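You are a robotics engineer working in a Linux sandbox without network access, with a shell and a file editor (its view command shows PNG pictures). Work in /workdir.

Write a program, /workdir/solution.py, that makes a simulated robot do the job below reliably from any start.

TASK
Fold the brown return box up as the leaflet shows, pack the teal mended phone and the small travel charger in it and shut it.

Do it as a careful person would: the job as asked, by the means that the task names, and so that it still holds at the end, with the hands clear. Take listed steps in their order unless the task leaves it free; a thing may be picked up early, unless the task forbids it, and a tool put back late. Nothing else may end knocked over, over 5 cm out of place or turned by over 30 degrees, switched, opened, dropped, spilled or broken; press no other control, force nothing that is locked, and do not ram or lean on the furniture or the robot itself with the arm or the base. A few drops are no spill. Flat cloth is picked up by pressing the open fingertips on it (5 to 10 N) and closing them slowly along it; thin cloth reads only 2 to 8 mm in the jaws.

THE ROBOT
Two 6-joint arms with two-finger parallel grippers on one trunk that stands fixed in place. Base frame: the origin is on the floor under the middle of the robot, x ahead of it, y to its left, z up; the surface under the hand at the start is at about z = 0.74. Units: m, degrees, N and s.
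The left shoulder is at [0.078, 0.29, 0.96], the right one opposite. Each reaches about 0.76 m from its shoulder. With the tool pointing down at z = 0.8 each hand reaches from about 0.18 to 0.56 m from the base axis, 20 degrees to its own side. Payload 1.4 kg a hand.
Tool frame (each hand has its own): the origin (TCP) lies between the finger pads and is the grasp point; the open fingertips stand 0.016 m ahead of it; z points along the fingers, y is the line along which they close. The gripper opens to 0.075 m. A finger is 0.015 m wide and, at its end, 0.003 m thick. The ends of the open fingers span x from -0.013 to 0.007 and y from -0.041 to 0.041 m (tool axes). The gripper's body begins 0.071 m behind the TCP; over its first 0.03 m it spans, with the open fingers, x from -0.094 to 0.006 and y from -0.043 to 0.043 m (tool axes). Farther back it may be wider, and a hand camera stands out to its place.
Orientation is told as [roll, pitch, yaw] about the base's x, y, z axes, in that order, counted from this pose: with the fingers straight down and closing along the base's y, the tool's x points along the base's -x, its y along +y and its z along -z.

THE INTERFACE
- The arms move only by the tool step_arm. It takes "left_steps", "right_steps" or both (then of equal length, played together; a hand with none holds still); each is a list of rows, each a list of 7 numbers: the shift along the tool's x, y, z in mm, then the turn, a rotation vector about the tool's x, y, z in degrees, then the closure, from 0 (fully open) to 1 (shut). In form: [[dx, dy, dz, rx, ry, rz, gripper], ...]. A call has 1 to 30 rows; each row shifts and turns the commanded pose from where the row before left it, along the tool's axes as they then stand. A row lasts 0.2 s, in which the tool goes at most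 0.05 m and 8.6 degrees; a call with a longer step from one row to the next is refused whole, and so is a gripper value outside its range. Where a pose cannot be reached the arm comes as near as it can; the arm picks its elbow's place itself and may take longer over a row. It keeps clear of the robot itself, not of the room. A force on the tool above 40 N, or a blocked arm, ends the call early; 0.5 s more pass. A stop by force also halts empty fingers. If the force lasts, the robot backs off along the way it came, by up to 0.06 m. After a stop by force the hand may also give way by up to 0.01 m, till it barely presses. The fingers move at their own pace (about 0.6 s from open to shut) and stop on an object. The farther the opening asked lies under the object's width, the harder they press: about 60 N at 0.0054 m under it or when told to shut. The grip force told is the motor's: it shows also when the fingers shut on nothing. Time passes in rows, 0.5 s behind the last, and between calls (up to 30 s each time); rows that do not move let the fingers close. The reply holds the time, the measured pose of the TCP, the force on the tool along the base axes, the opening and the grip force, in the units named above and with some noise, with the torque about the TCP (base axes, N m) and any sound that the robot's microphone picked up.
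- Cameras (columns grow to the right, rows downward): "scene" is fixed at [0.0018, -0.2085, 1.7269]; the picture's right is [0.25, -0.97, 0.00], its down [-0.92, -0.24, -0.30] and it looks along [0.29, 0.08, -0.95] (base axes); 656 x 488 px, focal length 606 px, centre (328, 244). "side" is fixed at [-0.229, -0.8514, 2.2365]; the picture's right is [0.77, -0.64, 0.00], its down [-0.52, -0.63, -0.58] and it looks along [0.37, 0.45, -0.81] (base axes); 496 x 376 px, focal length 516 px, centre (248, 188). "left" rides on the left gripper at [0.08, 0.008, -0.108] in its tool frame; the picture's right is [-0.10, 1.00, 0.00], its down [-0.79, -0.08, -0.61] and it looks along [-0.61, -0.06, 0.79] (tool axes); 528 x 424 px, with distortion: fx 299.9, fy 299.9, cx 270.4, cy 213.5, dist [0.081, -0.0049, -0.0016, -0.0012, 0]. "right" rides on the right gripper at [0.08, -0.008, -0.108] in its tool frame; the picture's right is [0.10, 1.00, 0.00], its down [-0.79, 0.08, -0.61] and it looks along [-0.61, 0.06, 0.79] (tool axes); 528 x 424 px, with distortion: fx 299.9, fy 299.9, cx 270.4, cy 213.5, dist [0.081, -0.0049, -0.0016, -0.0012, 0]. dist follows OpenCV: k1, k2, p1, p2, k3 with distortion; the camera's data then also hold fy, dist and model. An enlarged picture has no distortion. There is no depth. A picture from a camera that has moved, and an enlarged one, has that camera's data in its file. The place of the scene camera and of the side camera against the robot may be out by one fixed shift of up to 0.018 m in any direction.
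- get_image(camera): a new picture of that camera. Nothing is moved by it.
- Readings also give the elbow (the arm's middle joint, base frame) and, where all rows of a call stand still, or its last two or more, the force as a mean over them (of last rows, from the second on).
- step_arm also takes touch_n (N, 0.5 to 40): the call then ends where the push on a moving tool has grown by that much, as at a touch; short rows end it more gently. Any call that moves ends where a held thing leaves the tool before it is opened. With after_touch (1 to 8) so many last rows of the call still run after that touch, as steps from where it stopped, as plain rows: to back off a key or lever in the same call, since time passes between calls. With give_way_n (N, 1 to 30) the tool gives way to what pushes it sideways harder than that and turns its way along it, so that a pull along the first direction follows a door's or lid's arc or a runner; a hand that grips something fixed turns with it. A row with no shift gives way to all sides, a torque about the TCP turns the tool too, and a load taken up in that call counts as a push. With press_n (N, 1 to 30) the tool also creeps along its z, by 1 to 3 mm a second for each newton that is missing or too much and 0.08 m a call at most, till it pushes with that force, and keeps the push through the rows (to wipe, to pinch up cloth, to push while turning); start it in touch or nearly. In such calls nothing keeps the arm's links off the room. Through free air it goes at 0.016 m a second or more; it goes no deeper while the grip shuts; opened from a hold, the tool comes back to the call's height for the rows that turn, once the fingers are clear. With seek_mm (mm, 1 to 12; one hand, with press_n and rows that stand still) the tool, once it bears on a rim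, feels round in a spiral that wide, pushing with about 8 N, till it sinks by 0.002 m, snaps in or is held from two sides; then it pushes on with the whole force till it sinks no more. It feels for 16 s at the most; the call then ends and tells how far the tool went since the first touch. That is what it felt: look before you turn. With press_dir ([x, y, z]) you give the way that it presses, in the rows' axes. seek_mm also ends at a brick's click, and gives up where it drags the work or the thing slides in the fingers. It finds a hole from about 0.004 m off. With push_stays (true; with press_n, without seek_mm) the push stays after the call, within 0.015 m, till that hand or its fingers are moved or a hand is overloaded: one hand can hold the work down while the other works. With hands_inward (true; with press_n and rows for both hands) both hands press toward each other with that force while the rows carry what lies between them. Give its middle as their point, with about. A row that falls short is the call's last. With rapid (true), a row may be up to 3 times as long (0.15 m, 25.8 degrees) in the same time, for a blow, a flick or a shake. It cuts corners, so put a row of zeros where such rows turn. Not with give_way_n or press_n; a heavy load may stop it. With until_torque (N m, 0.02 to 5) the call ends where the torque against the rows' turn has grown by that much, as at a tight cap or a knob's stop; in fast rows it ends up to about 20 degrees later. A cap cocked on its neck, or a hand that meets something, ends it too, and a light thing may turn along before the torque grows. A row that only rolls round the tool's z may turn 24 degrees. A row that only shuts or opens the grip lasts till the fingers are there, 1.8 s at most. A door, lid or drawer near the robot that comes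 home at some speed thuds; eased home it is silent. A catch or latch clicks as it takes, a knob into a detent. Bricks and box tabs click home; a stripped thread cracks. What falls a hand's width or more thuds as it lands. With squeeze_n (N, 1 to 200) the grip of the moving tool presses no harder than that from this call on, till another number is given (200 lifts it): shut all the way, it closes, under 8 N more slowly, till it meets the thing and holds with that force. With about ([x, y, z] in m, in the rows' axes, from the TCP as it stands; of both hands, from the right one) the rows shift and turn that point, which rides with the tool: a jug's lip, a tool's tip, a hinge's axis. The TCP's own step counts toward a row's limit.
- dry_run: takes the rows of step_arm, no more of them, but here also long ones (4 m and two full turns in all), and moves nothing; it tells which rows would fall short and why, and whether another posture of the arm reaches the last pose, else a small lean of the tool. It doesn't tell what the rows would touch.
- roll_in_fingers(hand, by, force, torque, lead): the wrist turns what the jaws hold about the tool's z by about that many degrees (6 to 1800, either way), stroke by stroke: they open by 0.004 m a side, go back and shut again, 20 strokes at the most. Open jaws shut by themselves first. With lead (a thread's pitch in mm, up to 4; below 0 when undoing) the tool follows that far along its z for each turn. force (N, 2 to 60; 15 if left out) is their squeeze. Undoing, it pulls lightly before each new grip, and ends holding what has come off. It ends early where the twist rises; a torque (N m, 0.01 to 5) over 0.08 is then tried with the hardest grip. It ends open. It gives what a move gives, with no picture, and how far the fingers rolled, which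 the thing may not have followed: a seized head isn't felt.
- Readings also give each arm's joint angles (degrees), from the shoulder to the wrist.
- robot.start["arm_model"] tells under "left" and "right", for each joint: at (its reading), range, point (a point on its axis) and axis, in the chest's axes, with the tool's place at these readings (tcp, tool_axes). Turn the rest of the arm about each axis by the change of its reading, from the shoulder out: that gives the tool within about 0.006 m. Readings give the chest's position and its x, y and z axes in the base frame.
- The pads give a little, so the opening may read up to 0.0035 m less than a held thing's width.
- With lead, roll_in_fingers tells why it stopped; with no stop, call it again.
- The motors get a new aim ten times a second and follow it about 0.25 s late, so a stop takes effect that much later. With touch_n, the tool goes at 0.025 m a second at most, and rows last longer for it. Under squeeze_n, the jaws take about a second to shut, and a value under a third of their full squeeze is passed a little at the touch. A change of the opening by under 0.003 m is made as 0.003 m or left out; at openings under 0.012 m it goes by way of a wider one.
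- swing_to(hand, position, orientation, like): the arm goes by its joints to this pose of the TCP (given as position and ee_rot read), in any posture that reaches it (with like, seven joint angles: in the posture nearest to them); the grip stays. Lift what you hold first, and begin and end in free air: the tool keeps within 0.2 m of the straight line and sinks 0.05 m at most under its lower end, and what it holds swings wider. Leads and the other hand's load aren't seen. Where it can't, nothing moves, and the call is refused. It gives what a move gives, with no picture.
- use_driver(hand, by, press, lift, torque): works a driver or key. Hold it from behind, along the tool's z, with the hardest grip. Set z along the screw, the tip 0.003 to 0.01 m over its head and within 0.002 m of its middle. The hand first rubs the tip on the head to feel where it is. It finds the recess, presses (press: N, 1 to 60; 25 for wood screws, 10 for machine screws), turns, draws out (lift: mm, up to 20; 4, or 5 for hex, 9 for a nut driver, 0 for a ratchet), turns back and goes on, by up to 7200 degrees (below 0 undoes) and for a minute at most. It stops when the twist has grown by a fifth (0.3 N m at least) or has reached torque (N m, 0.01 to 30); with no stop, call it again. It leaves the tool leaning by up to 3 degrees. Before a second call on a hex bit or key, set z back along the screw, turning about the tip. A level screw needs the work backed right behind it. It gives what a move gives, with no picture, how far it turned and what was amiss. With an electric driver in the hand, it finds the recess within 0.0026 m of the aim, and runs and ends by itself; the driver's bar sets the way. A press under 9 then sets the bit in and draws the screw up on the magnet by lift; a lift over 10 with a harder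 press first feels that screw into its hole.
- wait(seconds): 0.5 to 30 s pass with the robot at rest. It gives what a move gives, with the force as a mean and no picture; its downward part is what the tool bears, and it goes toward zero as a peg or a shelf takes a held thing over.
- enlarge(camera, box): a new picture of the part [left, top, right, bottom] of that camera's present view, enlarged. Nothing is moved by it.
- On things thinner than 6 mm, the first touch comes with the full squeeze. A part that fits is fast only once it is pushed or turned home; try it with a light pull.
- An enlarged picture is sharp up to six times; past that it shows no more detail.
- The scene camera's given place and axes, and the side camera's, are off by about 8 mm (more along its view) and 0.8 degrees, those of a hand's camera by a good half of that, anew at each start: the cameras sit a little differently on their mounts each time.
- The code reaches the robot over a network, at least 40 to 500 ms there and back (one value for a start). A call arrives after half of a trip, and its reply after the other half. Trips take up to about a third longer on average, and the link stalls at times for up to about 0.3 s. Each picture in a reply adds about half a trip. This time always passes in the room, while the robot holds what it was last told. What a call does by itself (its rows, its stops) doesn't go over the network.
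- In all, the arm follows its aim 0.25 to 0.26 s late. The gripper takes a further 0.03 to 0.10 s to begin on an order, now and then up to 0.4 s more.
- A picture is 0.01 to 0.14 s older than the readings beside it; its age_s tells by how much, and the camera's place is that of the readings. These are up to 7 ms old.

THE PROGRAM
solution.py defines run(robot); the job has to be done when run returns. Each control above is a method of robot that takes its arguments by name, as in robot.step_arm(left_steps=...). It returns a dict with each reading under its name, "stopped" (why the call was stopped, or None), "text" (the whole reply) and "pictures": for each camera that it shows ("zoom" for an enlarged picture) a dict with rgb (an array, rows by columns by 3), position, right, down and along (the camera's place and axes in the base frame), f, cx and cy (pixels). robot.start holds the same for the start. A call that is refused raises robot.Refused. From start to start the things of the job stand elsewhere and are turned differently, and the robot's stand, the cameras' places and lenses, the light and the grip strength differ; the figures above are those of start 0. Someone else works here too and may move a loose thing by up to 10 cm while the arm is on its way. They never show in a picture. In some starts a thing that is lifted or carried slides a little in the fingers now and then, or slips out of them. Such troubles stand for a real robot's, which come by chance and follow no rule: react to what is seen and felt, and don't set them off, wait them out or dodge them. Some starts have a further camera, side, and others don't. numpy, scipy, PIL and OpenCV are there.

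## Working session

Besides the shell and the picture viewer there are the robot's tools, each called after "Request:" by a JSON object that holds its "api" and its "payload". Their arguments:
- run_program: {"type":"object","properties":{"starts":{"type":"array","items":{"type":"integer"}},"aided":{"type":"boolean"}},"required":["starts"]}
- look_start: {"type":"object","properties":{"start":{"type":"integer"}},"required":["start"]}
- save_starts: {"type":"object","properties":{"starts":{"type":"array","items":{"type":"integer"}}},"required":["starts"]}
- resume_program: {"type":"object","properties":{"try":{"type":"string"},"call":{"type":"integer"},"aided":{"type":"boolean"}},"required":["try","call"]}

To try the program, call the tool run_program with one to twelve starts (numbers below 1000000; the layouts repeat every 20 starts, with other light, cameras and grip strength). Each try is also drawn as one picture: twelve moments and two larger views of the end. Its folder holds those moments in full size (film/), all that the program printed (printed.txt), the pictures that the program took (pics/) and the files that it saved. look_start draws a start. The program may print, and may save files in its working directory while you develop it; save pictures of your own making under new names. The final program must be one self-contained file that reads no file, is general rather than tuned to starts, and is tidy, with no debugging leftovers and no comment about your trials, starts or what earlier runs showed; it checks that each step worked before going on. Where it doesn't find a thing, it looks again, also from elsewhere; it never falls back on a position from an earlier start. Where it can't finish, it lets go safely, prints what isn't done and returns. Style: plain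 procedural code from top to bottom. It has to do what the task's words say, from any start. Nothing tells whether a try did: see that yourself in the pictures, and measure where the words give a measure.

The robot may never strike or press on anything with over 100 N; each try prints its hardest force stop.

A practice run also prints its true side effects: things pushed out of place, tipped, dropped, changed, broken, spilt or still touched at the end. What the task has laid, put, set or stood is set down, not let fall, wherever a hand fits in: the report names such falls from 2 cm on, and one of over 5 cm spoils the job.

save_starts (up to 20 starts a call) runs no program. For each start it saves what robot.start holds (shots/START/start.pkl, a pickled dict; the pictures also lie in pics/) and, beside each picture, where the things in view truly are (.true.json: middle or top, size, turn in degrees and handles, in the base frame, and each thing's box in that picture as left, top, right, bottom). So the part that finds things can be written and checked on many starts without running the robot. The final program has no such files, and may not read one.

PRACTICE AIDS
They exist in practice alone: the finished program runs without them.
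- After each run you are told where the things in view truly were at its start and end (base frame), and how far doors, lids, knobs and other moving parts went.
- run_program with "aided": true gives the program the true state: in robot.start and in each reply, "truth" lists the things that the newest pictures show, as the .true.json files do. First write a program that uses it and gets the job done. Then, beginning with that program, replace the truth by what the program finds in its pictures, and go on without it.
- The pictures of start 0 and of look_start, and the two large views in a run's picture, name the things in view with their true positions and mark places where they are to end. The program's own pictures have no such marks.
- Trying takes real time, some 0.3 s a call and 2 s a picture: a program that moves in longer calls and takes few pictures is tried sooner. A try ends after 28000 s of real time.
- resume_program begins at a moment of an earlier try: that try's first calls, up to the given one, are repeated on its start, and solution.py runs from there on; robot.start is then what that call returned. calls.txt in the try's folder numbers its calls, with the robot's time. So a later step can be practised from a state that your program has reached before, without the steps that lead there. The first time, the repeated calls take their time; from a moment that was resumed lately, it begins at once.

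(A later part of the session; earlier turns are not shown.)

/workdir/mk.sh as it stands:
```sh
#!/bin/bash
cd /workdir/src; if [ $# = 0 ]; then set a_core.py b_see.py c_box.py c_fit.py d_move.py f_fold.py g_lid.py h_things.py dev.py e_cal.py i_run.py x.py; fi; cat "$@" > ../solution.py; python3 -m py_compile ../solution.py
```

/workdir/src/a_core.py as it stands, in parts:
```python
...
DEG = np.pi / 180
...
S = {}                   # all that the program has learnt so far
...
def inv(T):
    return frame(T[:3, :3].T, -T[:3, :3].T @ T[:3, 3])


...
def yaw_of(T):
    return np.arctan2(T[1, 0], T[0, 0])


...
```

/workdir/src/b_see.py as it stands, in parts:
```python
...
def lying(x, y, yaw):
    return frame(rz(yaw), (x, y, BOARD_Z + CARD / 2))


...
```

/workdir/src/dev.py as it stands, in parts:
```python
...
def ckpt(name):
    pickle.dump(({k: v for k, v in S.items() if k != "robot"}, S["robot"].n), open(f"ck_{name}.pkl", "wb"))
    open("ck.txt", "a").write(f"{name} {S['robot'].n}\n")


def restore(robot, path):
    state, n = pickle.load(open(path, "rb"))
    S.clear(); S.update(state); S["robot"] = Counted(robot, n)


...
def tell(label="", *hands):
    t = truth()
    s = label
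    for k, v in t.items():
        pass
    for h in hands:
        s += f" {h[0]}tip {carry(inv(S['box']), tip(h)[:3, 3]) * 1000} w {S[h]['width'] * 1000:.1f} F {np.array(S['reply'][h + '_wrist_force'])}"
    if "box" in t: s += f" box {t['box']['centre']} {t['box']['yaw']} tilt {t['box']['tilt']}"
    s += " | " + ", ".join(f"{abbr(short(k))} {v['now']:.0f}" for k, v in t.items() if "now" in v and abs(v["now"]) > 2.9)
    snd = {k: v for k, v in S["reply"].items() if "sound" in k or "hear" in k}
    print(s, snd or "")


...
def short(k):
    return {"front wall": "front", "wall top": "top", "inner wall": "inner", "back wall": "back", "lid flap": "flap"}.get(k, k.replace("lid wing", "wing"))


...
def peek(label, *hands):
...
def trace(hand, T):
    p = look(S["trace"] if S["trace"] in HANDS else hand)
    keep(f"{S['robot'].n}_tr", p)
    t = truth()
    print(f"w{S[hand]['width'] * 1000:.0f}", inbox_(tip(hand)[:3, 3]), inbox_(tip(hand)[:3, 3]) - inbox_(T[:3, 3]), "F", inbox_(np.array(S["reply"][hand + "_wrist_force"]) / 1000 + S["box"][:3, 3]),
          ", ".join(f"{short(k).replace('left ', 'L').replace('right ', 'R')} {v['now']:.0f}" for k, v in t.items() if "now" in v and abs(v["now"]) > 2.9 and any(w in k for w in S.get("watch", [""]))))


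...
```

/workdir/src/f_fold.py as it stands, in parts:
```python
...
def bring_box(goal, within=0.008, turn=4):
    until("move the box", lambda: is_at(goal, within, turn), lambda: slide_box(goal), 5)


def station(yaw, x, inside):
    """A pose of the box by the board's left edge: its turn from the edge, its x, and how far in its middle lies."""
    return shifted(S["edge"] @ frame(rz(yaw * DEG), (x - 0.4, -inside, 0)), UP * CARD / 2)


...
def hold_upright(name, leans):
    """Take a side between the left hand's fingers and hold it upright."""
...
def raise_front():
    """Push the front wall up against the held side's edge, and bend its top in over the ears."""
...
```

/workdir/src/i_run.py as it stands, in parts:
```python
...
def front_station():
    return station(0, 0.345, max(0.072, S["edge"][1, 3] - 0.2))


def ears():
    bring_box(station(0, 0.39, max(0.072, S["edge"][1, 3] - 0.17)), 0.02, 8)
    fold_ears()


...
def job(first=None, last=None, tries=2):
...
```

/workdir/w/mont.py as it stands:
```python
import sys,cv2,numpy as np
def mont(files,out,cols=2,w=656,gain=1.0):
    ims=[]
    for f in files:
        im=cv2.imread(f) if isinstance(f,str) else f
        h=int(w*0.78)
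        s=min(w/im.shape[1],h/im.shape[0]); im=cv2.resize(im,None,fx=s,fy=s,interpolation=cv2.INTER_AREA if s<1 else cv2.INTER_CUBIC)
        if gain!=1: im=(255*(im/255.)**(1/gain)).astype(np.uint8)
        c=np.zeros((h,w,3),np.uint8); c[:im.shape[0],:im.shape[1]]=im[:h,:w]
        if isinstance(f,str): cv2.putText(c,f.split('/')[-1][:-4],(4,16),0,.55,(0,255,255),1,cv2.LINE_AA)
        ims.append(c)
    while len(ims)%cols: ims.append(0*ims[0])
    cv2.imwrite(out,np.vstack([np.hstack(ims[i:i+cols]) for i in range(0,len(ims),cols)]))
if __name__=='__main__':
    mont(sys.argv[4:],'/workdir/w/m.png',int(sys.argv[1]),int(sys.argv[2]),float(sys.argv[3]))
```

```bash
cd /workdir && python3 - <<'E'
import re
p='src/i_run.py'; s=open(p).read()
s=s.replace('''    return station(0, 0.345, max(0.072, S["edge"][1, 3] - 0.2))
''','''    return station(0, 0.385, max(0.072, S["edge"][1, 3] - 0.17))
''')
s=s.replace('''    bring_box(station(0, 0.39, max(0.072, S["edge"][1, 3] - 0.17)), 0.02, 8)
''','''    bring_box(front_station(), 0.02, 8)
''')
open(p,'w').write(s)
E
cat > src/x.py <<'E'


def run(robot):
    restore(robot, "/workdir/runs/084_start6/ck_ears.pkl")
    S["peeks"] = ["capped", "sloped", "squeezed", "press"]
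    job("front")
E
./mk.sh; cat runs/084_start6/ck.txt; cat src/b_see.py
```

```text
ears 297


# ---------------------------------------------------------------- the blank (mm; u to its right, v toward the lid)

HALF_OUTLINE = [
    (27.5, -145.3), (30.5, -148.3), (60.5, -148.3), (63, -145.3), (75.8, -145.3), (78.7, -107.7), (79, -102),
    (83.3, -102), (83.3, -68), (82, -62), (82.5, -59), (84.8, -59), (84.8, -109.3), (109.3, -109.3), (119, -89.5),
    (119, -59), (121, -59), (121, 59), (119, 59), (119, 85), (109, 105), (85, 105), (85, 59), (82, 59), (82, 102),
    (78.3, 102), (78.3, 107.3), (83.5, 108.2), (88.3, 111.3), (96.3, 119.5), (102.5, 129), (108.4, 141),
    (108.4, 195.5), (78.3, 208), (78.3, 215), (72.3, 215.5), (60.5, 245.3)]
OUTLINE = np.array(HALF_OUTLINE + [(-u, v) for u, v in HALF_OUTLINE[::-1]]) / 1000


def edge_samples(polygon, step, shortest):
    """Points along a polygon's longer edges, with the outward normals."""
    turn = np.sign(cv2.contourArea(polygon.astype(np.float32), True))
    points, normals = [], []
    for a, b in zip(polygon, np.roll(polygon, -1, 0)):
        length = norm(b - a)
        if length >= shortest:
            n = max(1, int((length - 0.003) / step))
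            for t in (np.arange(n) + 0.5) / n:
                points.append(a + (b - a) * (0.0015 + t * (length - 0.003)) / length)
                normals.append(turn * np.array([b[1] - a[1], a[0] - b[0]]) / length)
    return np.array(points), np.array(normals)


def lying(x, y, yaw):
    return frame(rz(yaw), (x, y, BOARD_Z + CARD / 2))


# ---------------------------------------------------------------- cameras

def camera_frame(picture):
    u, _, v = np.linalg.svd(np.stack([picture["right"], picture["down"], picture["along"]], 1))
    return frame(u @ v, picture["position"])


def pixels(picture, X):
    """Where points given in the camera's own axes fall in the picture."""
    depth = np.maximum(X[..., 2], 1e-3)
    x, y = X[..., 0] / depth, X[..., 1] / depth
    if picture.get("dist") is not None:
        k1, k2, p1, p2, k3 = picture["dist"]
        r2 = np.minimum(x * x + y * y, 4)
        k = 1 + r2 * (k1 + r2 * (k2 + r2 * k3))
        x, y = x * k + 2 * p1 * x * y + p2 * (r2 + 2 * x * x), y * k + p1 * (r2 + 2 * y * y) + 2 * p2 * x * y
    return np.stack([picture["cx"] + picture["f"] * x, picture["cy"] + picture.get("fy", picture["f"]) * y], -1)


def project(picture, X):
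    return pixels(picture, carry(inv(picture["pose"]), X))


def hand_camera(hand, q, side, fix=None):
    fix = S[hand]["fix"] if fix is None else fix
    return true_tip(hand, q, side, fix) @ S[hand]["mount"] @ nudge(fix[12:18])


def look(camera):
    picture = dict(S["robot"].get_image(camera=camera)["pictures"][camera])
    if camera in HANDS:
        picture.update(hand=camera, q=S[camera]["q"], side=play_side(camera), width=S[camera]["width"])
        picture["pose"] = hand_camera(camera, picture["q"], picture["side"])
    else:
        picture["pose"] = camera_frame(picture) @ nudge(S.get("scene_fix", np.zeros(6)))
    picture["hidden"] = robot_mask(picture)
    return picture


def look_closely(points):
    """An enlarged part of the scene camera's view that holds these points."""
    view = S["scene"]
    spots = project(view, points)
    middle, half = (spots.max(0) + spots.min(0)) / 2, (spots.max(0) - spots.min(0)) / 2 + 8
    size = np.array(view["rgb"].shape[1::-1])
    half = size * np.clip((half / size).max(), 1 / 12, 0.5)
    middle = np.clip(middle, half, size - half)
    box = [int(v) for v in (*(middle - half), *(middle + half))]
    picture = dict(S["robot"].enlarge(camera="scene", box=box)["pictures"]["zoom"])
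    picture["pose"] = camera_frame(picture) @ nudge(S.get("scene_fix", np.zeros(6)))
    picture["hidden"] = robot_mask(picture)
    return picture


def corners(xs, ys, zs):
    return np.array([(x, y, z) for x in xs for y in ys for z in zs]) / 1000


BODY = [corners((-80, 75), (-130, 130), (1480,)), corners((-90, 170), (-450, 450), (860,))]     # the robot's head and shelf


def hand_shapes(width):
    """Convex pieces of a gripper, in the axes of its fingertips."""
    shapes = []
    for s in (-1, 1):
        half = width * 500
        cuts = [corners((back, 7), (s * half, s * (half + thick)), (-depth,))
                for depth, back, thick in ((0, -6, 2.5), (29, -32, 8), (52, -55, 18), (77, -98, 28), (90, -98, 28))]
        shapes += [np.vstack(pair) for pair in zip(cuts, cuts[1:])]
    return shapes + [corners((-98, 10), (-48 - width * 100, 48 + width * 100), (-82, -112))]


def arm_shapes(hand):
    """Convex pieces of a whole arm as it stands, in the base frame."""
    T = tip(hand)
    shapes = [carry(T, s) for s in hand_shapes(S[hand]["width"])]
    shapes += [carry(T, corners((-80, -8), (-36, 36), (-110, -165))), carry(T, corners((-20, 80), (-2, 18), (-117, -133))),
               carry(T, corners((72, 112), (-20, 24), (-106, -146)))]
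    joints = links(hand, S[hand]["q"])[:4]
    ball = np.vstack([corners((-577, 577), (-577, 577), (-577, 577)), np.eye(3), -np.eye(3)])
    for a, b, radius in zip(joints, joints[1:], (0.06, 0.055, 0.065)):
        shapes.append(np.vstack([a + ball * radius, b + ball * radius]))
    return shapes


def robot_mask(picture):
    """The part of a picture that the robot may cover."""
    mask = np.zeros(picture["rgb"].shape[:2], np.uint8)
    for hand in HANDS:
        shapes = arm_shapes(hand)
        for shape in shapes[:9] if picture.get("hand") == hand else shapes:
            X = carry(inv(picture["pose"]), shape)
            if (X[:, 2] > 0.01).sum() > 2:
                spots = np.clip(pixels(picture, X[X[:, 2] > 0.01]), -5000, 5000)
                cv2.fillConvexPoly(mask, cv2.convexHull(spots.astype(np.int32)), 1)
    grow = 9 if S.get("calibrated") else 31
    return cv2.dilate(mask, np.ones((grow, grow), np.uint8)) > 0


def sample(image, spots):
    spots = spots.astype(np.float32)
    return cv2.remap(image, spots[..., 0], spots[..., 1], cv2.INTER_LINEAR, borderValue=(np.nan,) * 3)


def brownness(picture):
    rgb = cv2.GaussianBlur(picture["rgb"].astype(np.float32), (0, 0), 0.7)
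    return rgb[..., 0] - rgb[..., 2]


def steepest_fall(image, spots, normals, reach):
    """How far along each normal the image falls most steeply, and by how much."""
    steps = np.arange(-reach - 1, reach + 1.01, 0.5)
    profile = sample(image, spots[:, None] + steps[None, :, None] * normals[:, None])
    fall = profile[:, :-4] - profile[:, 4:]
    seen = np.isfinite(fall[:, fall.shape[1] // 2])
    fall = np.nan_to_num(fall)
    i, k = np.arange(len(fall)), np.clip(fall.argmax(1), 1, fall.shape[1] - 2)
    a, b, c = fall[i, k - 1], fall[i, k], fall[i, k + 1]
    return steps[2:-2][k] + 0.5 * np.clip(0.5 * (a - c) / np.minimum(a - 2 * b + c, -1e-6), -1, 1), b * seen


def from_above(picture, image, xs, ys, z):
    """The image as a map of the plane at height z: rows along x, columns along y."""
    x, y = np.meshgrid(xs, ys, indexing="ij")
    X = carry(inv(picture["pose"]), np.stack([x, y, np.full_like(x, z)], -1))
    spots = pixels(picture, X)
    spots[X[..., 2] < 0.02] = -9
    return sample(image, spots)


def warmth(picture):
    rgb = cv2.GaussianBlur(picture["rgb"].astype(np.float32), (0, 0), 0.8)
    return (rgb[..., 0] - rgb[..., 2]) / (rgb[..., 0] + rgb[..., 2] + 10)


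def search_blank(picture):
    """The best match of the blank's outline on the table, and how clearly it stands out."""
    cell, half = 0.005, 56
    xs, ys = np.arange(-0.1, 1.0, cell), np.arange(-0.5, 0.75, cell)
    image = warmth(picture)
    image[picture["hidden"]] = np.nan
    view = from_above(picture, image, xs, ys, BOARD_Z + CARD)
    known = np.isfinite(view).astype(np.float32)
    view = np.nan_to_num(view)
    best = (-1, None)
    for yaw in np.arange(0, 360, 5) * DEG:
        inside = np.zeros((2 * half + 1,) * 2, np.uint8)
        cv2.fillPoly(inside, [np.int32(((OUTLINE @ rz(yaw)[:2, :2].T)[:, ::-1] / cell + half) * 16)], 1, shift=4)
        around = cv2.dilate(inside, np.ones((9, 9), np.uint8)) - inside
        rim = inside - cv2.erode(inside, np.ones((9, 9), np.uint8))
        means = []
        for part in (rim, around):
            part = (part / part.sum()).astype(np.float32)
            share = cv2.matchTemplate(known, part, cv2.TM_CCORR)
            means.append(cv2.matchTemplate(view, part, cv2.TM_CCORR) / np.maximum(share, 0.01))
        score = (means[0] - means[1]) * np.sqrt(np.clip(share, 0, 1)) * (share > 0.4)
        i, j = np.unravel_index(score.argmax(), score.shape)
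        if score[i, j] > best[0]:
            best = (score[i, j], lying(xs[i + half], ys[j + half], yaw))
    return best


def aim_roughly(picture, image, pose, points, normals):
    """Turn the camera so that the blank's outline best parts the card from what lies around it."""
    turns = Rotation.from_rotvec(corners(range(-10, 11), range(-10, 11), range(-6, 7, 2)) * 1000 * DEG).as_matrix()
    inner, outer = (carry(pose, np.c_[points, 0 * points[:, 0]] + s * normals) @ turns.transpose(0, 2, 1) for s in (-0.004, 0.004))
    fall = sample(image, pixels(picture, inner)) - sample(image, pixels(picture, outer))
    return frame(turns[(np.nansum(fall, 1) / (np.isfinite(fall).sum(1) + 40)).argmax()]) @ pose


def fit_blank(picture, guess, reaches=(30, 20, 10, 5, 3, 3)):
    """The flat blank's pose in the camera's axes, by its outline, with the weight that it deserves."""
    points, normals = edge_samples(OUTLINE, 0.003, 0.008)
    keep = (np.abs(np.abs(points[:, 0]) - 0.0835) > 0.0035) | (np.abs(points[:, 1]) > 0.11)
    points, normals = points[keep], np.c_[normals[keep], np.zeros(keep.sum())]
    image = brownness(picture)
    image[picture["hidden"]] = np.nan
    pose = inv(picture["pose"]) @ guess
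    if "hand" in picture:
        pose, reaches = aim_roughly(picture, image, pose, points, normals), (16, 12, 8, 5, 3, 3)
    first = pose
    for reach in reaches:
        facing = ((inv(pose)[:2, 3] - points) * normals[:, :2]).sum(1) > 0
        X = np.c_[points, np.where(facing, -CARD / 2, CARD / 2)]
        spots = pixels(picture, carry(pose, X))
        along = pixels(picture, carry(pose, X + np.cross(UP, normals) * 0.001)) - spots
        across = along[:, ::-1] * (1, -1) / np.maximum(np.linalg.norm(along, axis=1), 1e-9)[:, None]
        across *= np.sign((across * (pixels(picture, carry(pose, X + normals * 0.001)) - spots)).sum(1))[:, None]
        offset, fall = steepest_fall(image, spots, across, reach)
        good = (fall > 8) & (carry(pose, X)[:, 2] > 0.02)
        if good.sum() < 40:
            return None
        X, across, found = X[good], across[good], (spots + offset[:, None] * across)[good]
        for _ in range(4):
            misses = [((pixels(picture, carry(pose @ nudge(x), X)) - found) * across).sum(1)
                      for x in np.vstack([np.zeros(6), np.eye(6) * 1e-5])]
            miss, J = misses[0], (np.array(misses[1:]) - misses[0]).T / 1e-5
            weight = 1 / (1 + (miss / max(0.5, reach / 6)) ** 2) ** (2 if reach < 8 else 1)
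            H = J.T @ (J * weight[:, None])
            prior = np.diag([1e3, 1e3, 1e3, 1e3, 1e3, 1e2]) * reach ** 2
            moved = inv(first) @ pose
            pull = prior @ np.r_[moved[:3, 3], rotvec(moved[:3, :3])]
            pose = pose @ nudge(-np.linalg.solve(H + prior, J.T @ (weight * miss) + pull))
    close = np.abs(miss) < 1
    if close.sum() < 50 or close.mean() < 0.7:
        return None
    return pose, np.linalg.inv(H + np.eye(6))


def find_edge(picture):
    """The board's left edge, as a frame on it whose y points off the board; None where it doesn't show."""
    image = np.log(cv2.GaussianBlur(picture["rgb"].astype(np.float32).sum(2), (0, 0), 0.7) + 10)
    image[picture["hidden"]] = np.nan
    xs, ys = np.arange(0.15, 0.9, 0.004), np.arange(-0.1, 0.6, 0.001)
    view = from_above(picture, image, xs, ys, BOARD_Z)
    blank = np.zeros(view.shape, np.uint8)
    spots = carry(S["box"], np.c_[OUTLINE, 0 * OUTLINE[:, 0]])
    cv2.fillPoly(blank, [np.int32((spots[:, 1::-1] - (ys[0], xs[0])) / (0.001, 0.004))], 1)
    view[cv2.dilate(blank, np.ones((9, 33), np.uint8)) > 0] = np.nan
    rise = np.nan_to_num(np.roll(view, -3, 1) - np.roll(view, 3, 1))
    board = np.nanmedian(view[38:90, :int((S["box"][1, 3] - ys[0]) * 1000)])
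    step = np.nan_to_num(np.roll(view, -20, 1) - np.roll(view, 20, 1))
    dark = np.maximum(np.roll(view, 20, 1), np.roll(view, 40, 1)) < board + 0.25
    rise = np.clip(rise, 0, None) * ((step > 0.2) & dark)
    rows, best = np.arange(len(xs)), (0, None)
    for slope in np.arange(-0.3, 0.3, 0.004):
        columns = np.arange(170, 530)[:, None] + np.int32(np.round(slope * (xs - 0.4) * 1000))
        score = np.minimum(rise[rows, np.clip(columns, 8, len(ys) - 9)], 0.4).sum(1)
        if score.max() > best[0]:
            best = (score.max(), np.clip(columns[score.argmax()], 8, len(ys) - 9))
    if best[0] < 5:
        return None
    near = rise[rows[:, None], best[1][:, None] + np.arange(-7, 8)] ** 2
    strength = near.max(1)
    good = strength > 0.4 * np.percentile(strength[strength > 0.02], 70)
    found = ys[best[1]] + near @ np.arange(-7, 8) / np.maximum(near.sum(1), 1e-9) / 1000
    dx, dy, x, y = cv2.fitLine(np.float32(np.c_[xs, found][good] * 1000), cv2.DIST_WELSCH, 1.0, 0.01, 0.001).ravel()
    return frame(rz(np.arctan(dy / dx)), (0.4, (y + (400 - x) * dy / dx) / 1000, BOARD_Z))


def find_apexes(picture):
    """The corners of the two open fingertips, where they show against something bright."""
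    image = cv2.GaussianBlur(picture["rgb"][..., 0].astype(np.float32), (0, 0), 0.7)
    found = []
    for s in (-1, 1):
        T = inv(S[picture["hand"]]["mount"])
        guess = pixels(picture, carry(T, np.array([APEX * (1, s, 1), APEX * (1, s, 1) + (0, s * 0.0044, -0.024)])))
        x, y = guess[0].astype(int)
        patch = image[y - 50:y + 60, x - 45:x + 45]
        low, high = np.percentile(patch, [4, 60])
        dark = (patch < (low + high) / 2).astype(np.uint8)
        count, labels = cv2.connectedComponents(cv2.morphologyEx(dark, cv2.MORPH_OPEN, np.ones((4, 4), np.uint8)))
        finger = labels == np.bincount(labels[-1], minlength=count + 1)[1:].argmax() + 1
        rows, columns = np.nonzero(finger)
        if high < 2 * low or not len(rows) or not 10 < rows.min() < 90 or finger[rows.min() + 6].sum() > 22:
            return None
        top = np.array([columns[rows <= rows.min() + 1].mean() + x - 45, rows.min() + y - 50.0])
        down = unit(guess[1] - guess[0])
        out = s * np.array([down[1], -down[0]])
        edge = top + np.arange(7, 26)[:, None] * down
        offset, fall = steepest_fall(-image, edge, np.tile(out, (len(edge), 1)), 6)
        slope, side = np.polyfit(np.arange(7, 26), offset, 1)
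        end, fall_end = steepest_fall(-image, top + (side - np.arange(2, 4.1))[:, None] * out, np.tile(-down, (3, 1)), 4)
        if min(fall.min(), fall_end.min()) < 0.2 * (high - low) or abs(slope) > 0.15:
            return None
        found.append(top + side * out - end.mean() * down)
    return np.array(found)


# ---------------------------------------------------------------- calibration

APEX = np.array([0.005, 0.0406, -0.0003])      # outer corner of an open fingertip on the camera's side
# Per arm: joint zeros, shift and tilt of its foot, shift and turn of its camera on the mount.
FIX_GUESS = np.r_[np.zeros(10), -1.0 * DEG, np.zeros(7)]
FIX_SPREAD = np.r_[np.array([1, 1, 1, 3, 3, 3]) * DEG, [0.005] * 3, np.array([0.2, 0.3, 0.05]) * DEG,
                   [0.006] * 3, [0.4 * DEG] * 3]
SCENE_SPREAD = np.r_[[0.012] * 3, [0.8 * DEG] * 3]
VIEW_NOISE = np.diag(np.r_[[0.0005] * 3, [0.1 * DEG] * 3] ** 2)


def use_view(picture, reaches=(30, 20, 10, 5, 3, 3)):
    """Add a picture of the flat blank to what the calibration goes by."""
    fit = fit_blank(picture, S["box"], reaches)
    if fit is None:
        return False
    hand = picture.get("hand")
    view = dict(seen=fit[0], weight=np.linalg.cholesky(np.linalg.inv(fit[1] + VIEW_NOISE)).T, spell=len(S["spells"]) - 1)
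    if hand:
        S[hand]["views"].append(dict(view, q=picture["q"], side=picture["side"]))
        apexes = find_apexes(picture) if picture["width"] > 0.074 else None
        if apexes is not None:
            S[hand]["apexes"].append(apexes)
            S[hand]["lens"] = {k: picture[k] for k in ("f", "fy", "cx", "cy", "dist") if k in picture}
    else:
        S["scene_views"].append(dict(view, pose=camera_frame(picture)))
    return True


def calibrate():
    """Find the errors of both arms and of the cameras, and the blank's places, that explain all views best."""
    def unpack(x):
        fixes = {hand: FIX_GUESS + FIX_SPREAD * x[18 * i:18 * i + 18] for i, hand in enumerate(HANDS)}
        return fixes, SCENE_SPREAD * x[36:42], [lying(*p) for p in x[42:].reshape(-1, 3) * 0.01]

    def misfit(view, camera, box):
        D = inv(view["seen"]) @ inv(camera) @ box
        return view["weight"] @ np.r_[D[:3, 3], cv2.Rodrigues(D[:3, :3])[0].ravel()]

    def misfits(x):
        fixes, scene, boxes = unpack(x)
        out = [misfit(v, v["pose"] @ nudge(scene), boxes[v["spell"]]) for v in S["scene_views"]]
        for hand in HANDS:
            out += [misfit(v, hand_camera(hand, v["q"], v["side"], fixes[hand]), boxes[v["spell"]]) for v in S[hand]["views"]]
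            if S[hand]["apexes"]:
                X = carry(inv(S[hand]["mount"] @ nudge(fixes[hand][12:])), [APEX * (1, -1, 1), APEX])
                out.append((pixels(S[hand]["lens"], X) - np.median(S[hand]["apexes"], 0)).ravel() / 0.4)
        return np.concatenate(out + [x[:42]])

    start = np.r_[S["errors"], np.ravel([(*T[:2, 3], yaw_of(T)) for T in S["spells"]]) * 100]
    result = least_squares(misfits, start, loss="soft_l1", f_scale=2.0, xtol=1e-5, ftol=1e-4, max_nfev=25)
    fixes, S["scene_fix"], S["spells"] = unpack(result.x)
    S["errors"], S["box"] = result.x[:42], S["spells"][-1]
    S["scene"]["pose"] = camera_frame(S["scene"]) @ nudge(S["scene_fix"])
    for hand in HANDS:
        S[hand]["fix"] = fixes[hand]
    return result.fun


def viewpoint(hand, target, R, distance):
    """The fingertips' pose from which the hand camera has the target just ahead of the fingers."""
    return frame(R, target - R @ (S[hand]["mount"][:3, 3] + distance * unit([-0.38, 0, 0.92])))


def park(hand):
    return frame(tool(-UP, [-1, 0, 0]), (0.22, 0.46 if hand == "left" else -0.46, 0.96))
```

Request:
{"api": "resume_program", "payload": {"try": "084_start6", "call": 297, "aided": true}}

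```text
start 6: the program ran to its end; ended at 650 s after 132 calls; force stops 0; side effects: none; picture: runs/085_start6/film.png
truly, at the start (base frame, m): brown return box middle [0.405, 0.143, 0.747], turned -92.0 degrees; teal mended phone middle [0.484, -0.181, 0.754], turned -107.0 degrees; brown return box inside top [0.407, 0.143, 0.749], turned -92.0 degrees; small travel charger middle [0.29, -0.237, 0.757], turned 96.0 degrees; brown return box left front ear middle [0.327, 0.247, 0.747], turned to -0.0 degrees (shut 90.0, open 0.0); brown return box left side middle [0.409, 0.244, 0.747], turned to -0.0 degrees (shut 90.0, open 0.0); brown return box inner wall middle [0.278, 0.148, 0.747], turned to 0.0 degrees (shut 90.0, open 0.0); brown return box left back ear middle [0.489, 0.241, 0.747], turned to 0.0 degrees (shut 90.0, open 0.0); brown return box wall top middle [0.301, 0.147, 0.747], turned to 0.0 degrees (shut 90.0, open 0.0); brown return box front wall middle [0.324, 0.146, 0.747], turned to -0.0 degrees (shut 90.0, open 0.0)
truly, at the end (base frame, m): brown return box middle [0.4, 0.291, 0.742], turned 2.0 degrees; teal mended phone middle [0.484, -0.18, 0.754], turned -107.0 degrees; brown return box inside top [0.4, 0.292, 0.743], turned 2.0 degrees; small travel charger middle [0.29, -0.236, 0.757], turned 96.0 degrees; brown return box left lid wing middle [0.303, 0.447, 0.74], turned to 1.0 degrees (shut 90.0, open 0.0); brown return box left back ear middle [0.331, 0.345, 0.767], turned to 92.5 degrees (shut 90.0, open 0.0); brown return box left side middle [0.312, 0.287, 0.76], turned to 72.0 degrees (shut 90.0, open 0.0); brown return box lid middle [0.394, 0.448, 0.739], turned to -0.7 degrees (shut 90.0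, open 0.0); brown return box lid flap middle [0.391, 0.519, 0.737], turned to -0.0 degrees (shut 90.0, open 0.0); brown return box back wall middle [0.397, 0.372, 0.741], turned to -1.1 degrees (shut 90.0, open 0.0); brown return box left front ear middle [0.337, 0.231, 0.768], turned to 93.2 degrees (shut 90.0, open 0.0); brown return box right back ear middle [0.466, 0.348, 0.768], turned to 99.6 degrees (shut 90.0, open 0.0); brown return box right lid wing middle [0.485, 0.454, 0.739], turned to 0.0 degrees (shut 90.0, open 0.0); brown return box front wall middle [0.403, 0.214, 0.754], turned to 39.7 degrees (shut 90.0, open 0.0); brown return box wall top middle [0.403, 0.196, 0.769], turned to -1.6 degrees (shut 90.0, open 0.0); brown return box right side middle [0.488, 0.294, 0.76], turned to 68.6 degrees (shut 90.0, open 0.0)
truly, parts that move: brown return box left front ear turns from 90 (shut) to 0 (open) degrees: -0 at the start, -1.2 to 168.9 on the way, 93.2 at the end; brown return box left side turns from 90 (shut) to 0 (open) degrees: -0 at the start, -0 to 90.5 on the way, 72 at the end; brown return box inner wall turns from 90 (shut) to 0 (open) degrees: 0 at the start, -1.2 to 8.1 on the way, -1.2 at the end; brown return box left back ear turns from 90 (shut) to 0 (open) degrees: 0 at the start, -1.2 to 170.3 on the way, 92.5 at the end; brown return box wall top turns from 90 (shut) to 0 (open) degrees: 0 at the start, -1.6 to 10.5 on the way, -1.6 at the end; brown return box front wall turns from 90 (shut) to 0 (open) degrees: -0 at the start, -1.3 to 92 on the way, 39.7 at the end; brown return box left lid wing turns from 90 (shut) to 0 (open) degrees: 1.1 at the start, 1 to 1.1 on the way, 1 at the end; brown return box back wall turns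 from 90 (shut) to 0 (open) degrees: 0 at the start, -1.1 to 1.8 on the way, -1.1 at the end
315 move the box: m97/100 at 385,148,3 err -1,-1,0
capped rtip [-38.6 -70.   19.7] w 43.5 F [-1.9 -2.8  0.8] box [0.413, 0.214, 0.747] -4.0 tilt 2 | Lside 72, LfrE 93, LbkE 92, fr 51, RfrE 95, RbkE 100, Rside 69 
sloped rtip [-32.5 -60.8   7.1] w 43.5 F [-0.9 -3.   0.6] box [0.413, 0.231, 0.747] -6.0 tilt 2 | Lside 72, fr 51, LfrE 93, LbkE 92, RfrE 95, Rside 69, RbkE 100 
squeezed rtip [-33.  -61.4   6.9] w 0.0 F [ 0.3 -0.8  0.3] box [0.413, 0.231, 0.747] -6.0 tilt 2 | Lside 72, fr 51, LfrE 93, LbkE 92, RfrE 95, Rside 69, RbkE 100 
SHORT ['left row 4 (row 4: the arm would meet the other arm; short by 0.024 m and 0.0 degrees)']
Could not front this time: a hand could not get to its place
SHORT ['left row 1 (row 1: the arm would meet the other arm; short by 0.021 m and 2.0 degrees)']
SHORT ['left row 1 (row 1: the arm would meet the other arm; short by 0.021 m and 2.0 degrees)']
SHORT ['left row 1 (row 1: the arm would meet the other arm; short by 0.037 m and 2.0 degrees)']
414 front: m90/38 at 404,314,4 err -4,20,2 fr 15(40!) LfrE 5(93!) Rside 0(69!) RfrE 0(95!)
415 front: m82/49 at 403,291,3 err -4,-4,1 fr 25(40!) top 30(-2!) Rside 0(69!) RfrE 90(95!)
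422 front: m79/52 at 409,290,4 err 1,-4,1 fr 5(40!) top 56(-2!) LfrE 101(93!) LbkE 85(92!) Rside 82(69!) RfrE 109 RbkE 94(100!) Rwing 104(0!)
423 front: m96/92 at 405,293,3 err -2,-2,1 fr 26(40!) top 26(-2!)
429 front: m96/96 at 405,292,3 err -3,-3,1 fr 24(40!) top 28(-2!)
NOT DONE: could not front
```

```bash
cd /workdir && ls runs/085_start6 && cat runs/085_start6/printed.txt | cut -c1-260 && cat runs/085_start6/ck.txt
```

```text
calls.txt
ck.txt
ck_pushed.pkl
ck_squeezed.pkl
film
film.png
p_0315_0_move_the_box.pkl
p_0315_0_move_the_box.png
p_0414_0_front.pkl
p_0414_0_front.png
p_0415_0_front.pkl
p_0415_0_front.png
p_0422_0_front.pkl
p_0422_0_front.png
p_0422_1_front.pkl
p_0422_1_front.png
p_0423_0_front.pkl
p_0423_0_front.png
p_0429_0_front.pkl
p_0429_0_front.png
p_0429_1_front.pkl
p_0429_1_front.png
p_366_capped.pkl
p_366_capped.png
p_369_sloped.pkl
p_369_sloped.png
p_372_squeezed.pkl
p_372_squeezed.png
pics
printed.txt
solution.py
315 move the box: m97/100 at 385,148,3 err -1,-1,0
capped rtip [-38.6 -70.   19.7] w 43.5 F [-1.9 -2.8  0.8] box [0.413, 0.214, 0.747] -4.0 tilt 2 | Lside 72, LfrE 93, LbkE 92, fr 51, RfrE 95, RbkE 100, Rside 69 
sloped rtip [-32.5 -60.8   7.1] w 43.5 F [-0.9 -3.   0.6] box [0.413, 0.231, 0.747] -6.0 tilt 2 | Lside 72, fr 51, LfrE 93, LbkE 92, RfrE 95, Rside 69, RbkE 100 
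squeezed rtip [-33.  -61.4   6.9] w 0.0 F [ 0.3 -0.8  0.3] box [0.413, 0.231, 0.747] -6.0 tilt 2 | Lside 72, fr 51, LfrE 93, LbkE 92, RfrE 95, Rside 69, RbkE 100 
SHORT ['left row 4 (row 4: the arm would meet the other arm; short by 0.024 m and 0.0 degrees)']
Could not front this time: a hand could not get to its place
SHORT ['left row 1 (row 1: the arm would meet the other arm; short by 0.021 m and 2.0 degrees)']
SHORT ['left row 1 (row 1: the arm would meet the other arm; short by 0.021 m and 2.0 degrees)']
SHORT ['left row 1 (row 1: the arm would meet the other arm; short by 0.037 m and 2.0 degrees)']
414 front: m90/38 at 404,314,4 err -4,20,2 fr 15(40!) LfrE 5(93!) Rside 0(69!) RfrE 0(95!)
415 front: m82/49 at 403,291,3 err -4,-4,1 fr 25(40!) top 30(-2!) Rside 0(69!) RfrE 90(95!)
422 front: m79/52 at 409,290,4 err 1,-4,1 fr 5(40!) top 56(-2!) LfrE 101(93!) LbkE 85(92!) Rside 82(69!) RfrE 109 RbkE 94(100!) Rwing 104(0!)
423 front: m96/92 at 405,293,3 err -2,-2,1 fr 26(40!) top 26(-2!)
429 front: m96/96 at 405,292,3 err -3,-3,1 fr 24(40!) top 28(-2!)
NOT DONE: could not front
pushed 360
squeezed 372
```

View /workdir/runs/085_start6/film.png

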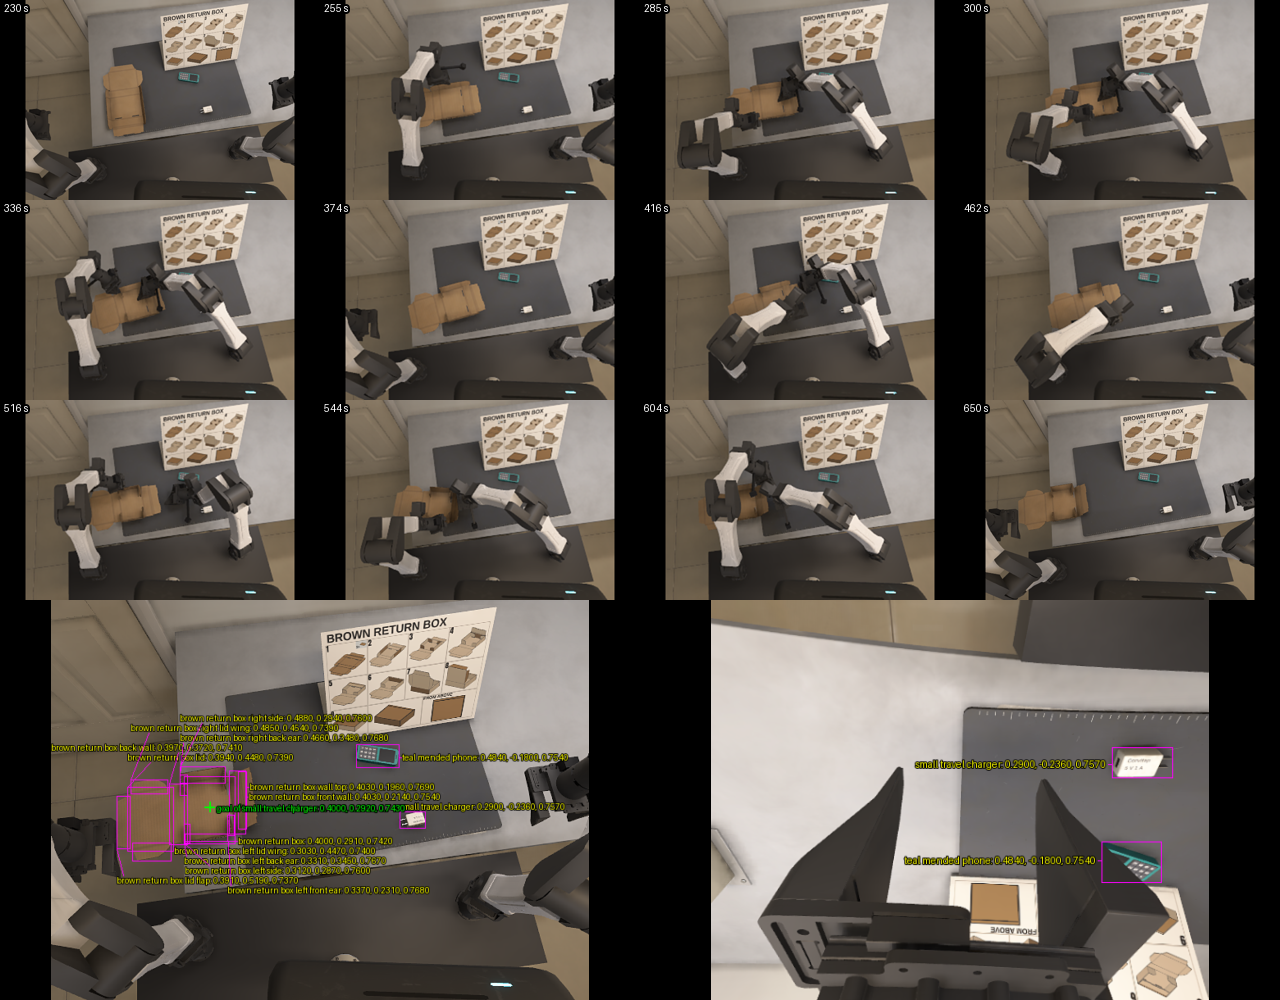

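```bash
cd /workdir && cat > src/x.py <<'E'


def run(robot):
    restore(robot, "/workdir/runs/084_start6/ck_ears.pkl")
    S["peeks"] = ["under", "held", "lifted", "borne", "raised"]
    bring_box(front_station(), 0.015, 5)
    ckpt("station")
    S["trace"] = "right"; S["watch"] = ["front wall", "top", "inner", "side"]
    hold_upright("right side", (35, 30))
    peek("held", "left")
    raise_front()
    peek("raised", "right", "left")
E
python3 - <<'E'
p='/workdir/src/dev.py'; s=open(p).read()
s=s.replace('''          ", ".join(f"{short(k).replace('left ', 'L')''','''          box_off(t), ", ".join(f"{short(k).replace('left ', 'L')''')
s+='''

def box_off(t):
    if "box" not in t or "gauge" not in S: return ""
    D = inv(S["box"]) @ S["gauge"] @ lying(*t["box"]["centre"][:2], t["box"]["yaw"] * DEG)
    return f"box{D[0, 3] * 1000:+.0f}{D[1, 3] * 1000:+.0f}{yaw_of(D) / DEG:+.0f}t{t['box']['tilt']}"
'''
s=s.replace('''s += f" box {t['box']['centre']} {t['box']['yaw']} tilt {t['box']['tilt']}"''','''s += " " + box_off(t)''')
open(p,'w').write(s)
E
./mk.sh; sed -n 316,362p runs/085_start6/calls.txt | cut -c1-150
```

```text
316 484.5 s dry_run
317 485.4 s step_arm
318 489.8 s step_arm
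319 491.4 s step_arm
320 492.4 s step_arm
321 493.2 s step_arm
322 494.0 s step_arm
323 496.0 s step_arm
324 496.9 s step_arm
325 497.7 s step_arm
326 498.5 s step_arm
327 500.9 s step_arm
328 502.8 s step_arm
329 503.6 s step_arm
330 504.4 s step_arm
331 505.3 s step_arm
332 507.1 s step_arm
333 507.9 s step_arm
334 508.8 s step_arm
335 509.6 s step_arm
336 510.4 s step_arm
337 514.0 s step_arm
338 516.1 s step_arm
339 516.9 s step_arm
340 519.0 s step_arm
341 521.3 s step_arm
342 522.5 s step_arm
343 523.8 s step_arm
344 525.0 s step_arm
345 526.7 s step_arm
346 527.9 s step_arm
347 529.2 s step_arm
348 530.5 s step_arm
349 531.8 s step_arm
350 533.0 s step_arm
351 534.2 s step_arm
352 535.4 s step_arm
353 536.9 s step_arm
354 538.3 s step_arm
355 538.5 s dry_run
356 539.5 s step_arm
357 541.7 s step_arm
358 543.8 s step_arm
359 544.7 s step_arm
360 547.7 s step_arm
361 549.0 s step_arm
362 550.2 s step_arm
```

Request:
{"api": "resume_program", "payload": {"try": "084_start6", "call": 297, "aided": true}}

```text
start 6: the program ran to its end; ended at 538 s after 68 calls; force stops 0; side effects: return box front is still touched; return box right side is still touched; return box inner is still touched; picture: runs/086_start6/film.png
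truly, at the start (base frame, m): brown return box middle [0.405, 0.143, 0.747], turned -92.0 degrees; teal mended phone middle [0.484, -0.181, 0.754], turned -107.0 degrees; brown return box inside top [0.407, 0.143, 0.749], turned -92.0 degrees; small travel charger middle [0.29, -0.237, 0.757], turned 96.0 degrees; brown return box left front ear middle [0.327, 0.247, 0.747], turned to -0.0 degrees (shut 90.0, open 0.0); brown return box left side middle [0.409, 0.244, 0.747], turned to -0.0 degrees (shut 90.0, open 0.0); brown return box inner wall middle [0.278, 0.148, 0.747], turned to 0.0 degrees (shut 90.0, open 0.0); brown return box left back ear middle [0.489, 0.241, 0.747], turned to 0.0 degrees (shut 90.0, open 0.0); brown return box wall top middle [0.301, 0.147, 0.747], turned to 0.0 degrees (shut 90.0, open 0.0); brown return box front wall middle [0.324, 0.146, 0.747], turned to -0.0 degrees (shut 90.0, open 0.0)
truly, at the end (base frame, m): brown return box middle [0.376, 0.148, 0.747], turned 3.0 degrees; teal mended phone middle [0.484, -0.18, 0.754], turned -107.0 degrees; brown return box inside top [0.376, 0.149, 0.749], turned 3.0 degrees; small travel charger middle [0.29, -0.236, 0.757], turned 96.0 degrees; brown return box right back ear middle [0.433, 0.205, 0.766], turned to 99.4 degrees (shut 90.0, open 0.0); brown return box right side middle [0.458, 0.151, 0.767], turned to 90.6 degrees (shut 90.0, open 0.0); brown return box wall top middle [0.379, 0.088, 0.79], turned to 5.6 degrees (shut 90.0, open 0.0); brown return box inner wall middle [0.379, 0.091, 0.812], turned to 1.5 degrees (shut 90.0, open 0.0); brown return box left front ear middle [0.314, 0.089, 0.773], turned to 95.1 degrees (shut 90.0, open 0.0); brown return box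 front wall middle [0.379, 0.087, 0.767], turned to 92.0 degrees (shut 90.0, open 0.0); brown return box right front ear middle [0.438, 0.103, 0.767], turned to 116.9 degrees (shut 90.0, open 0.0); brown return box back wall middle [0.373, 0.229, 0.747], turned to -0.2 degrees (shut 90.0, open 0.0); brown return box left side middle [0.289, 0.144, 0.766], turned to 71.9 degrees (shut 90.0, open 0.0); brown return box right lid wing middle [0.461, 0.311, 0.747], turned to 0.0 degrees (shut 90.0, open 0.0); brown return box lid middle [0.37, 0.305, 0.747], turned to 0.3 degrees (shut 90.0, open 0.0); brown return box left back ear middle [0.308, 0.202, 0.773], turned to 92.7 degrees (shut 90.0, open 0.0)
truly, parts that move: brown return box left front ear turns from 90 (shut) to 0 (open) degrees: -0 at the start, -0 to 95.1 on the way, 95.1 at the end; brown return box left side turns from 90 (shut) to 0 (open) degrees: -0 at the start, -0 to 72.2 on the way, 71.9 at the end; brown return box inner wall turns from 90 (shut) to 0 (open) degrees: 0 at the start, 0 to 9 on the way, 1.5 at the end; brown return box left back ear turns from 90 (shut) to 0 (open) degrees: 0 at the start, 0 to 92.7 on the way, 92.7 at the end; brown return box wall top turns from 90 (shut) to 0 (open) degrees: 0 at the start, -0.2 to 11.4 on the way, 5.6 at the end; brown return box front wall turns from 90 (shut) to 0 (open) degrees: -0 at the start, -0 to 92 on the way, 92 at the end; brown return box lid flap turns from 90 (shut) to 0 (open) degrees: -0 at the start, -0 to -0 on the way, -0 at the end; brown return box left lid wing turns from 90 (shut) to 0 (open) degrees: 1 at the start, 1 to 1 on the way, 1 at the end
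315 move the box: m98/100 at 385,149,4 err -1,0,0
held ltip [83.8 26.2 18.8] w 2.1 F [-0.1  0.   0. ] box+3-1-0t0 | RbkE 99, Rside 91, RfrE 95, LbkE 93, Lside 72, LfrE 93 
under rtip [ -31.3 -133.8   -0.2] w 0.0 F [-0.4 -2.9  1.2] box-0+2-0t5 | RbkE 99, Rside 88, RfrE 95, LfrE 93, LbkE 93, Lside 72 
w0 [ -29.3 -127.9   16.5] [ 0.7 -0.5 -0.2] F [-0.3 -1.3 -4.1] box-0+2-0t2 inner 7, Rside 92, top 8, front 15, Lside 72
w0 [ -29.3 -119.2   32.8] [0.7 1.6 2. ] F [-0.4 -1.3 -2.2] box-0+2-0t2 inner 7, Rside 92, top 9, front 27, Lside 72
w0 [ -28.3 -110.1   44.4] [1.7 1.1 1.7] F [ 0.1 -2.1 -4. ] box-0+2-0t2 inner 6, Rside 92, top 8, front 38, Lside 72
w11 [ -28.6 -101.5   50.6] [1.4 2.  2.6] F [ 0.3 -2.4 -2.6] box-0+2-0t2 Rside 92, inner 5, top 7, front 54, Lside 72
w27 [-31.1 -96.6  48.7] [-1.1  0.3 -0.4] F [-0.3 -2.9 -2.8] box-0+2-0t0 Rside 91, inner 5, top 6, front 65, Lside 72
w44 [-31.8 -89.2  48.7] [-1.8  0.6  0.8] F [-2.  -3.   0.5] box-0+2-0t0 Rside 90, inner 5, top 6, front 78, Lside 72
w43 [-32.3 -68.3  55.3] [-2.3  6.4  6.1] F [-1.9 -4.   2. ] box-0+2-0t0 Rside 90, inner 9, top 11, front 91, Lside 72
w43 [-30.5 -75.3  46.3] [-0.5 -5.7 -3.4] F [-1.1 -5.5  2.2] box-0+2-0t0 Rside 90, top 9, inner 6, front 92, Lside 72
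w43 [-32.9 -82.1  36.6] [ -2.9 -17.1 -11.7] F [-1.2 -6.   5.3] box-0+2-0t0 Rside 91, top 4, front 92, Lside 72
w43 [-33.1 -81.6  39.8] [ -3.1 -20.4  -5.9] F [-2.  -9.   8.7] box-0+2-0t0 Rside 91, top 6, front 92, Lside 72
raised rtip [-33.1 -81.6  39.8] w 43.1 F [-1.4 -9.1  8.7] ltip [81.1 31.1 16.3] w 2.1 F [-0.9  1.7 16.9] box-0+3-0t0 | RbkE 99, Rside 91, top 6, LfrE 95, fr 92, RfrE 117, Lside 72, LbkE 93
```

```bash
cd /workdir && ls runs/086_start6/p_*png | tr '\n' ' '; python3 w/mont.py 4 400 0.7 $(ls runs/086_start6/p_3*_tr.png | tail -7) runs/086_start6/p_*raised.png
```

```text
runs/086_start6/p_0315_0_move_the_box.png runs/086_start6/p_332_held.png runs/086_start6/p_343_under.png runs/086_start6/p_346_tr.png runs/086_start6/p_348_tr.png runs/086_start6/p_350_tr.png runs/086_start6/p_352_tr.png runs/086_start6/p_354_tr.png runs/086_start6/p_356_tr.png runs/086_start6/p_358_tr.png runs/086_start6/p_360_tr.png runs/086_start6/p_362_tr.png runs/086_start6/p_364_tr.png runs/086_start6/p_365_raised.png 
```

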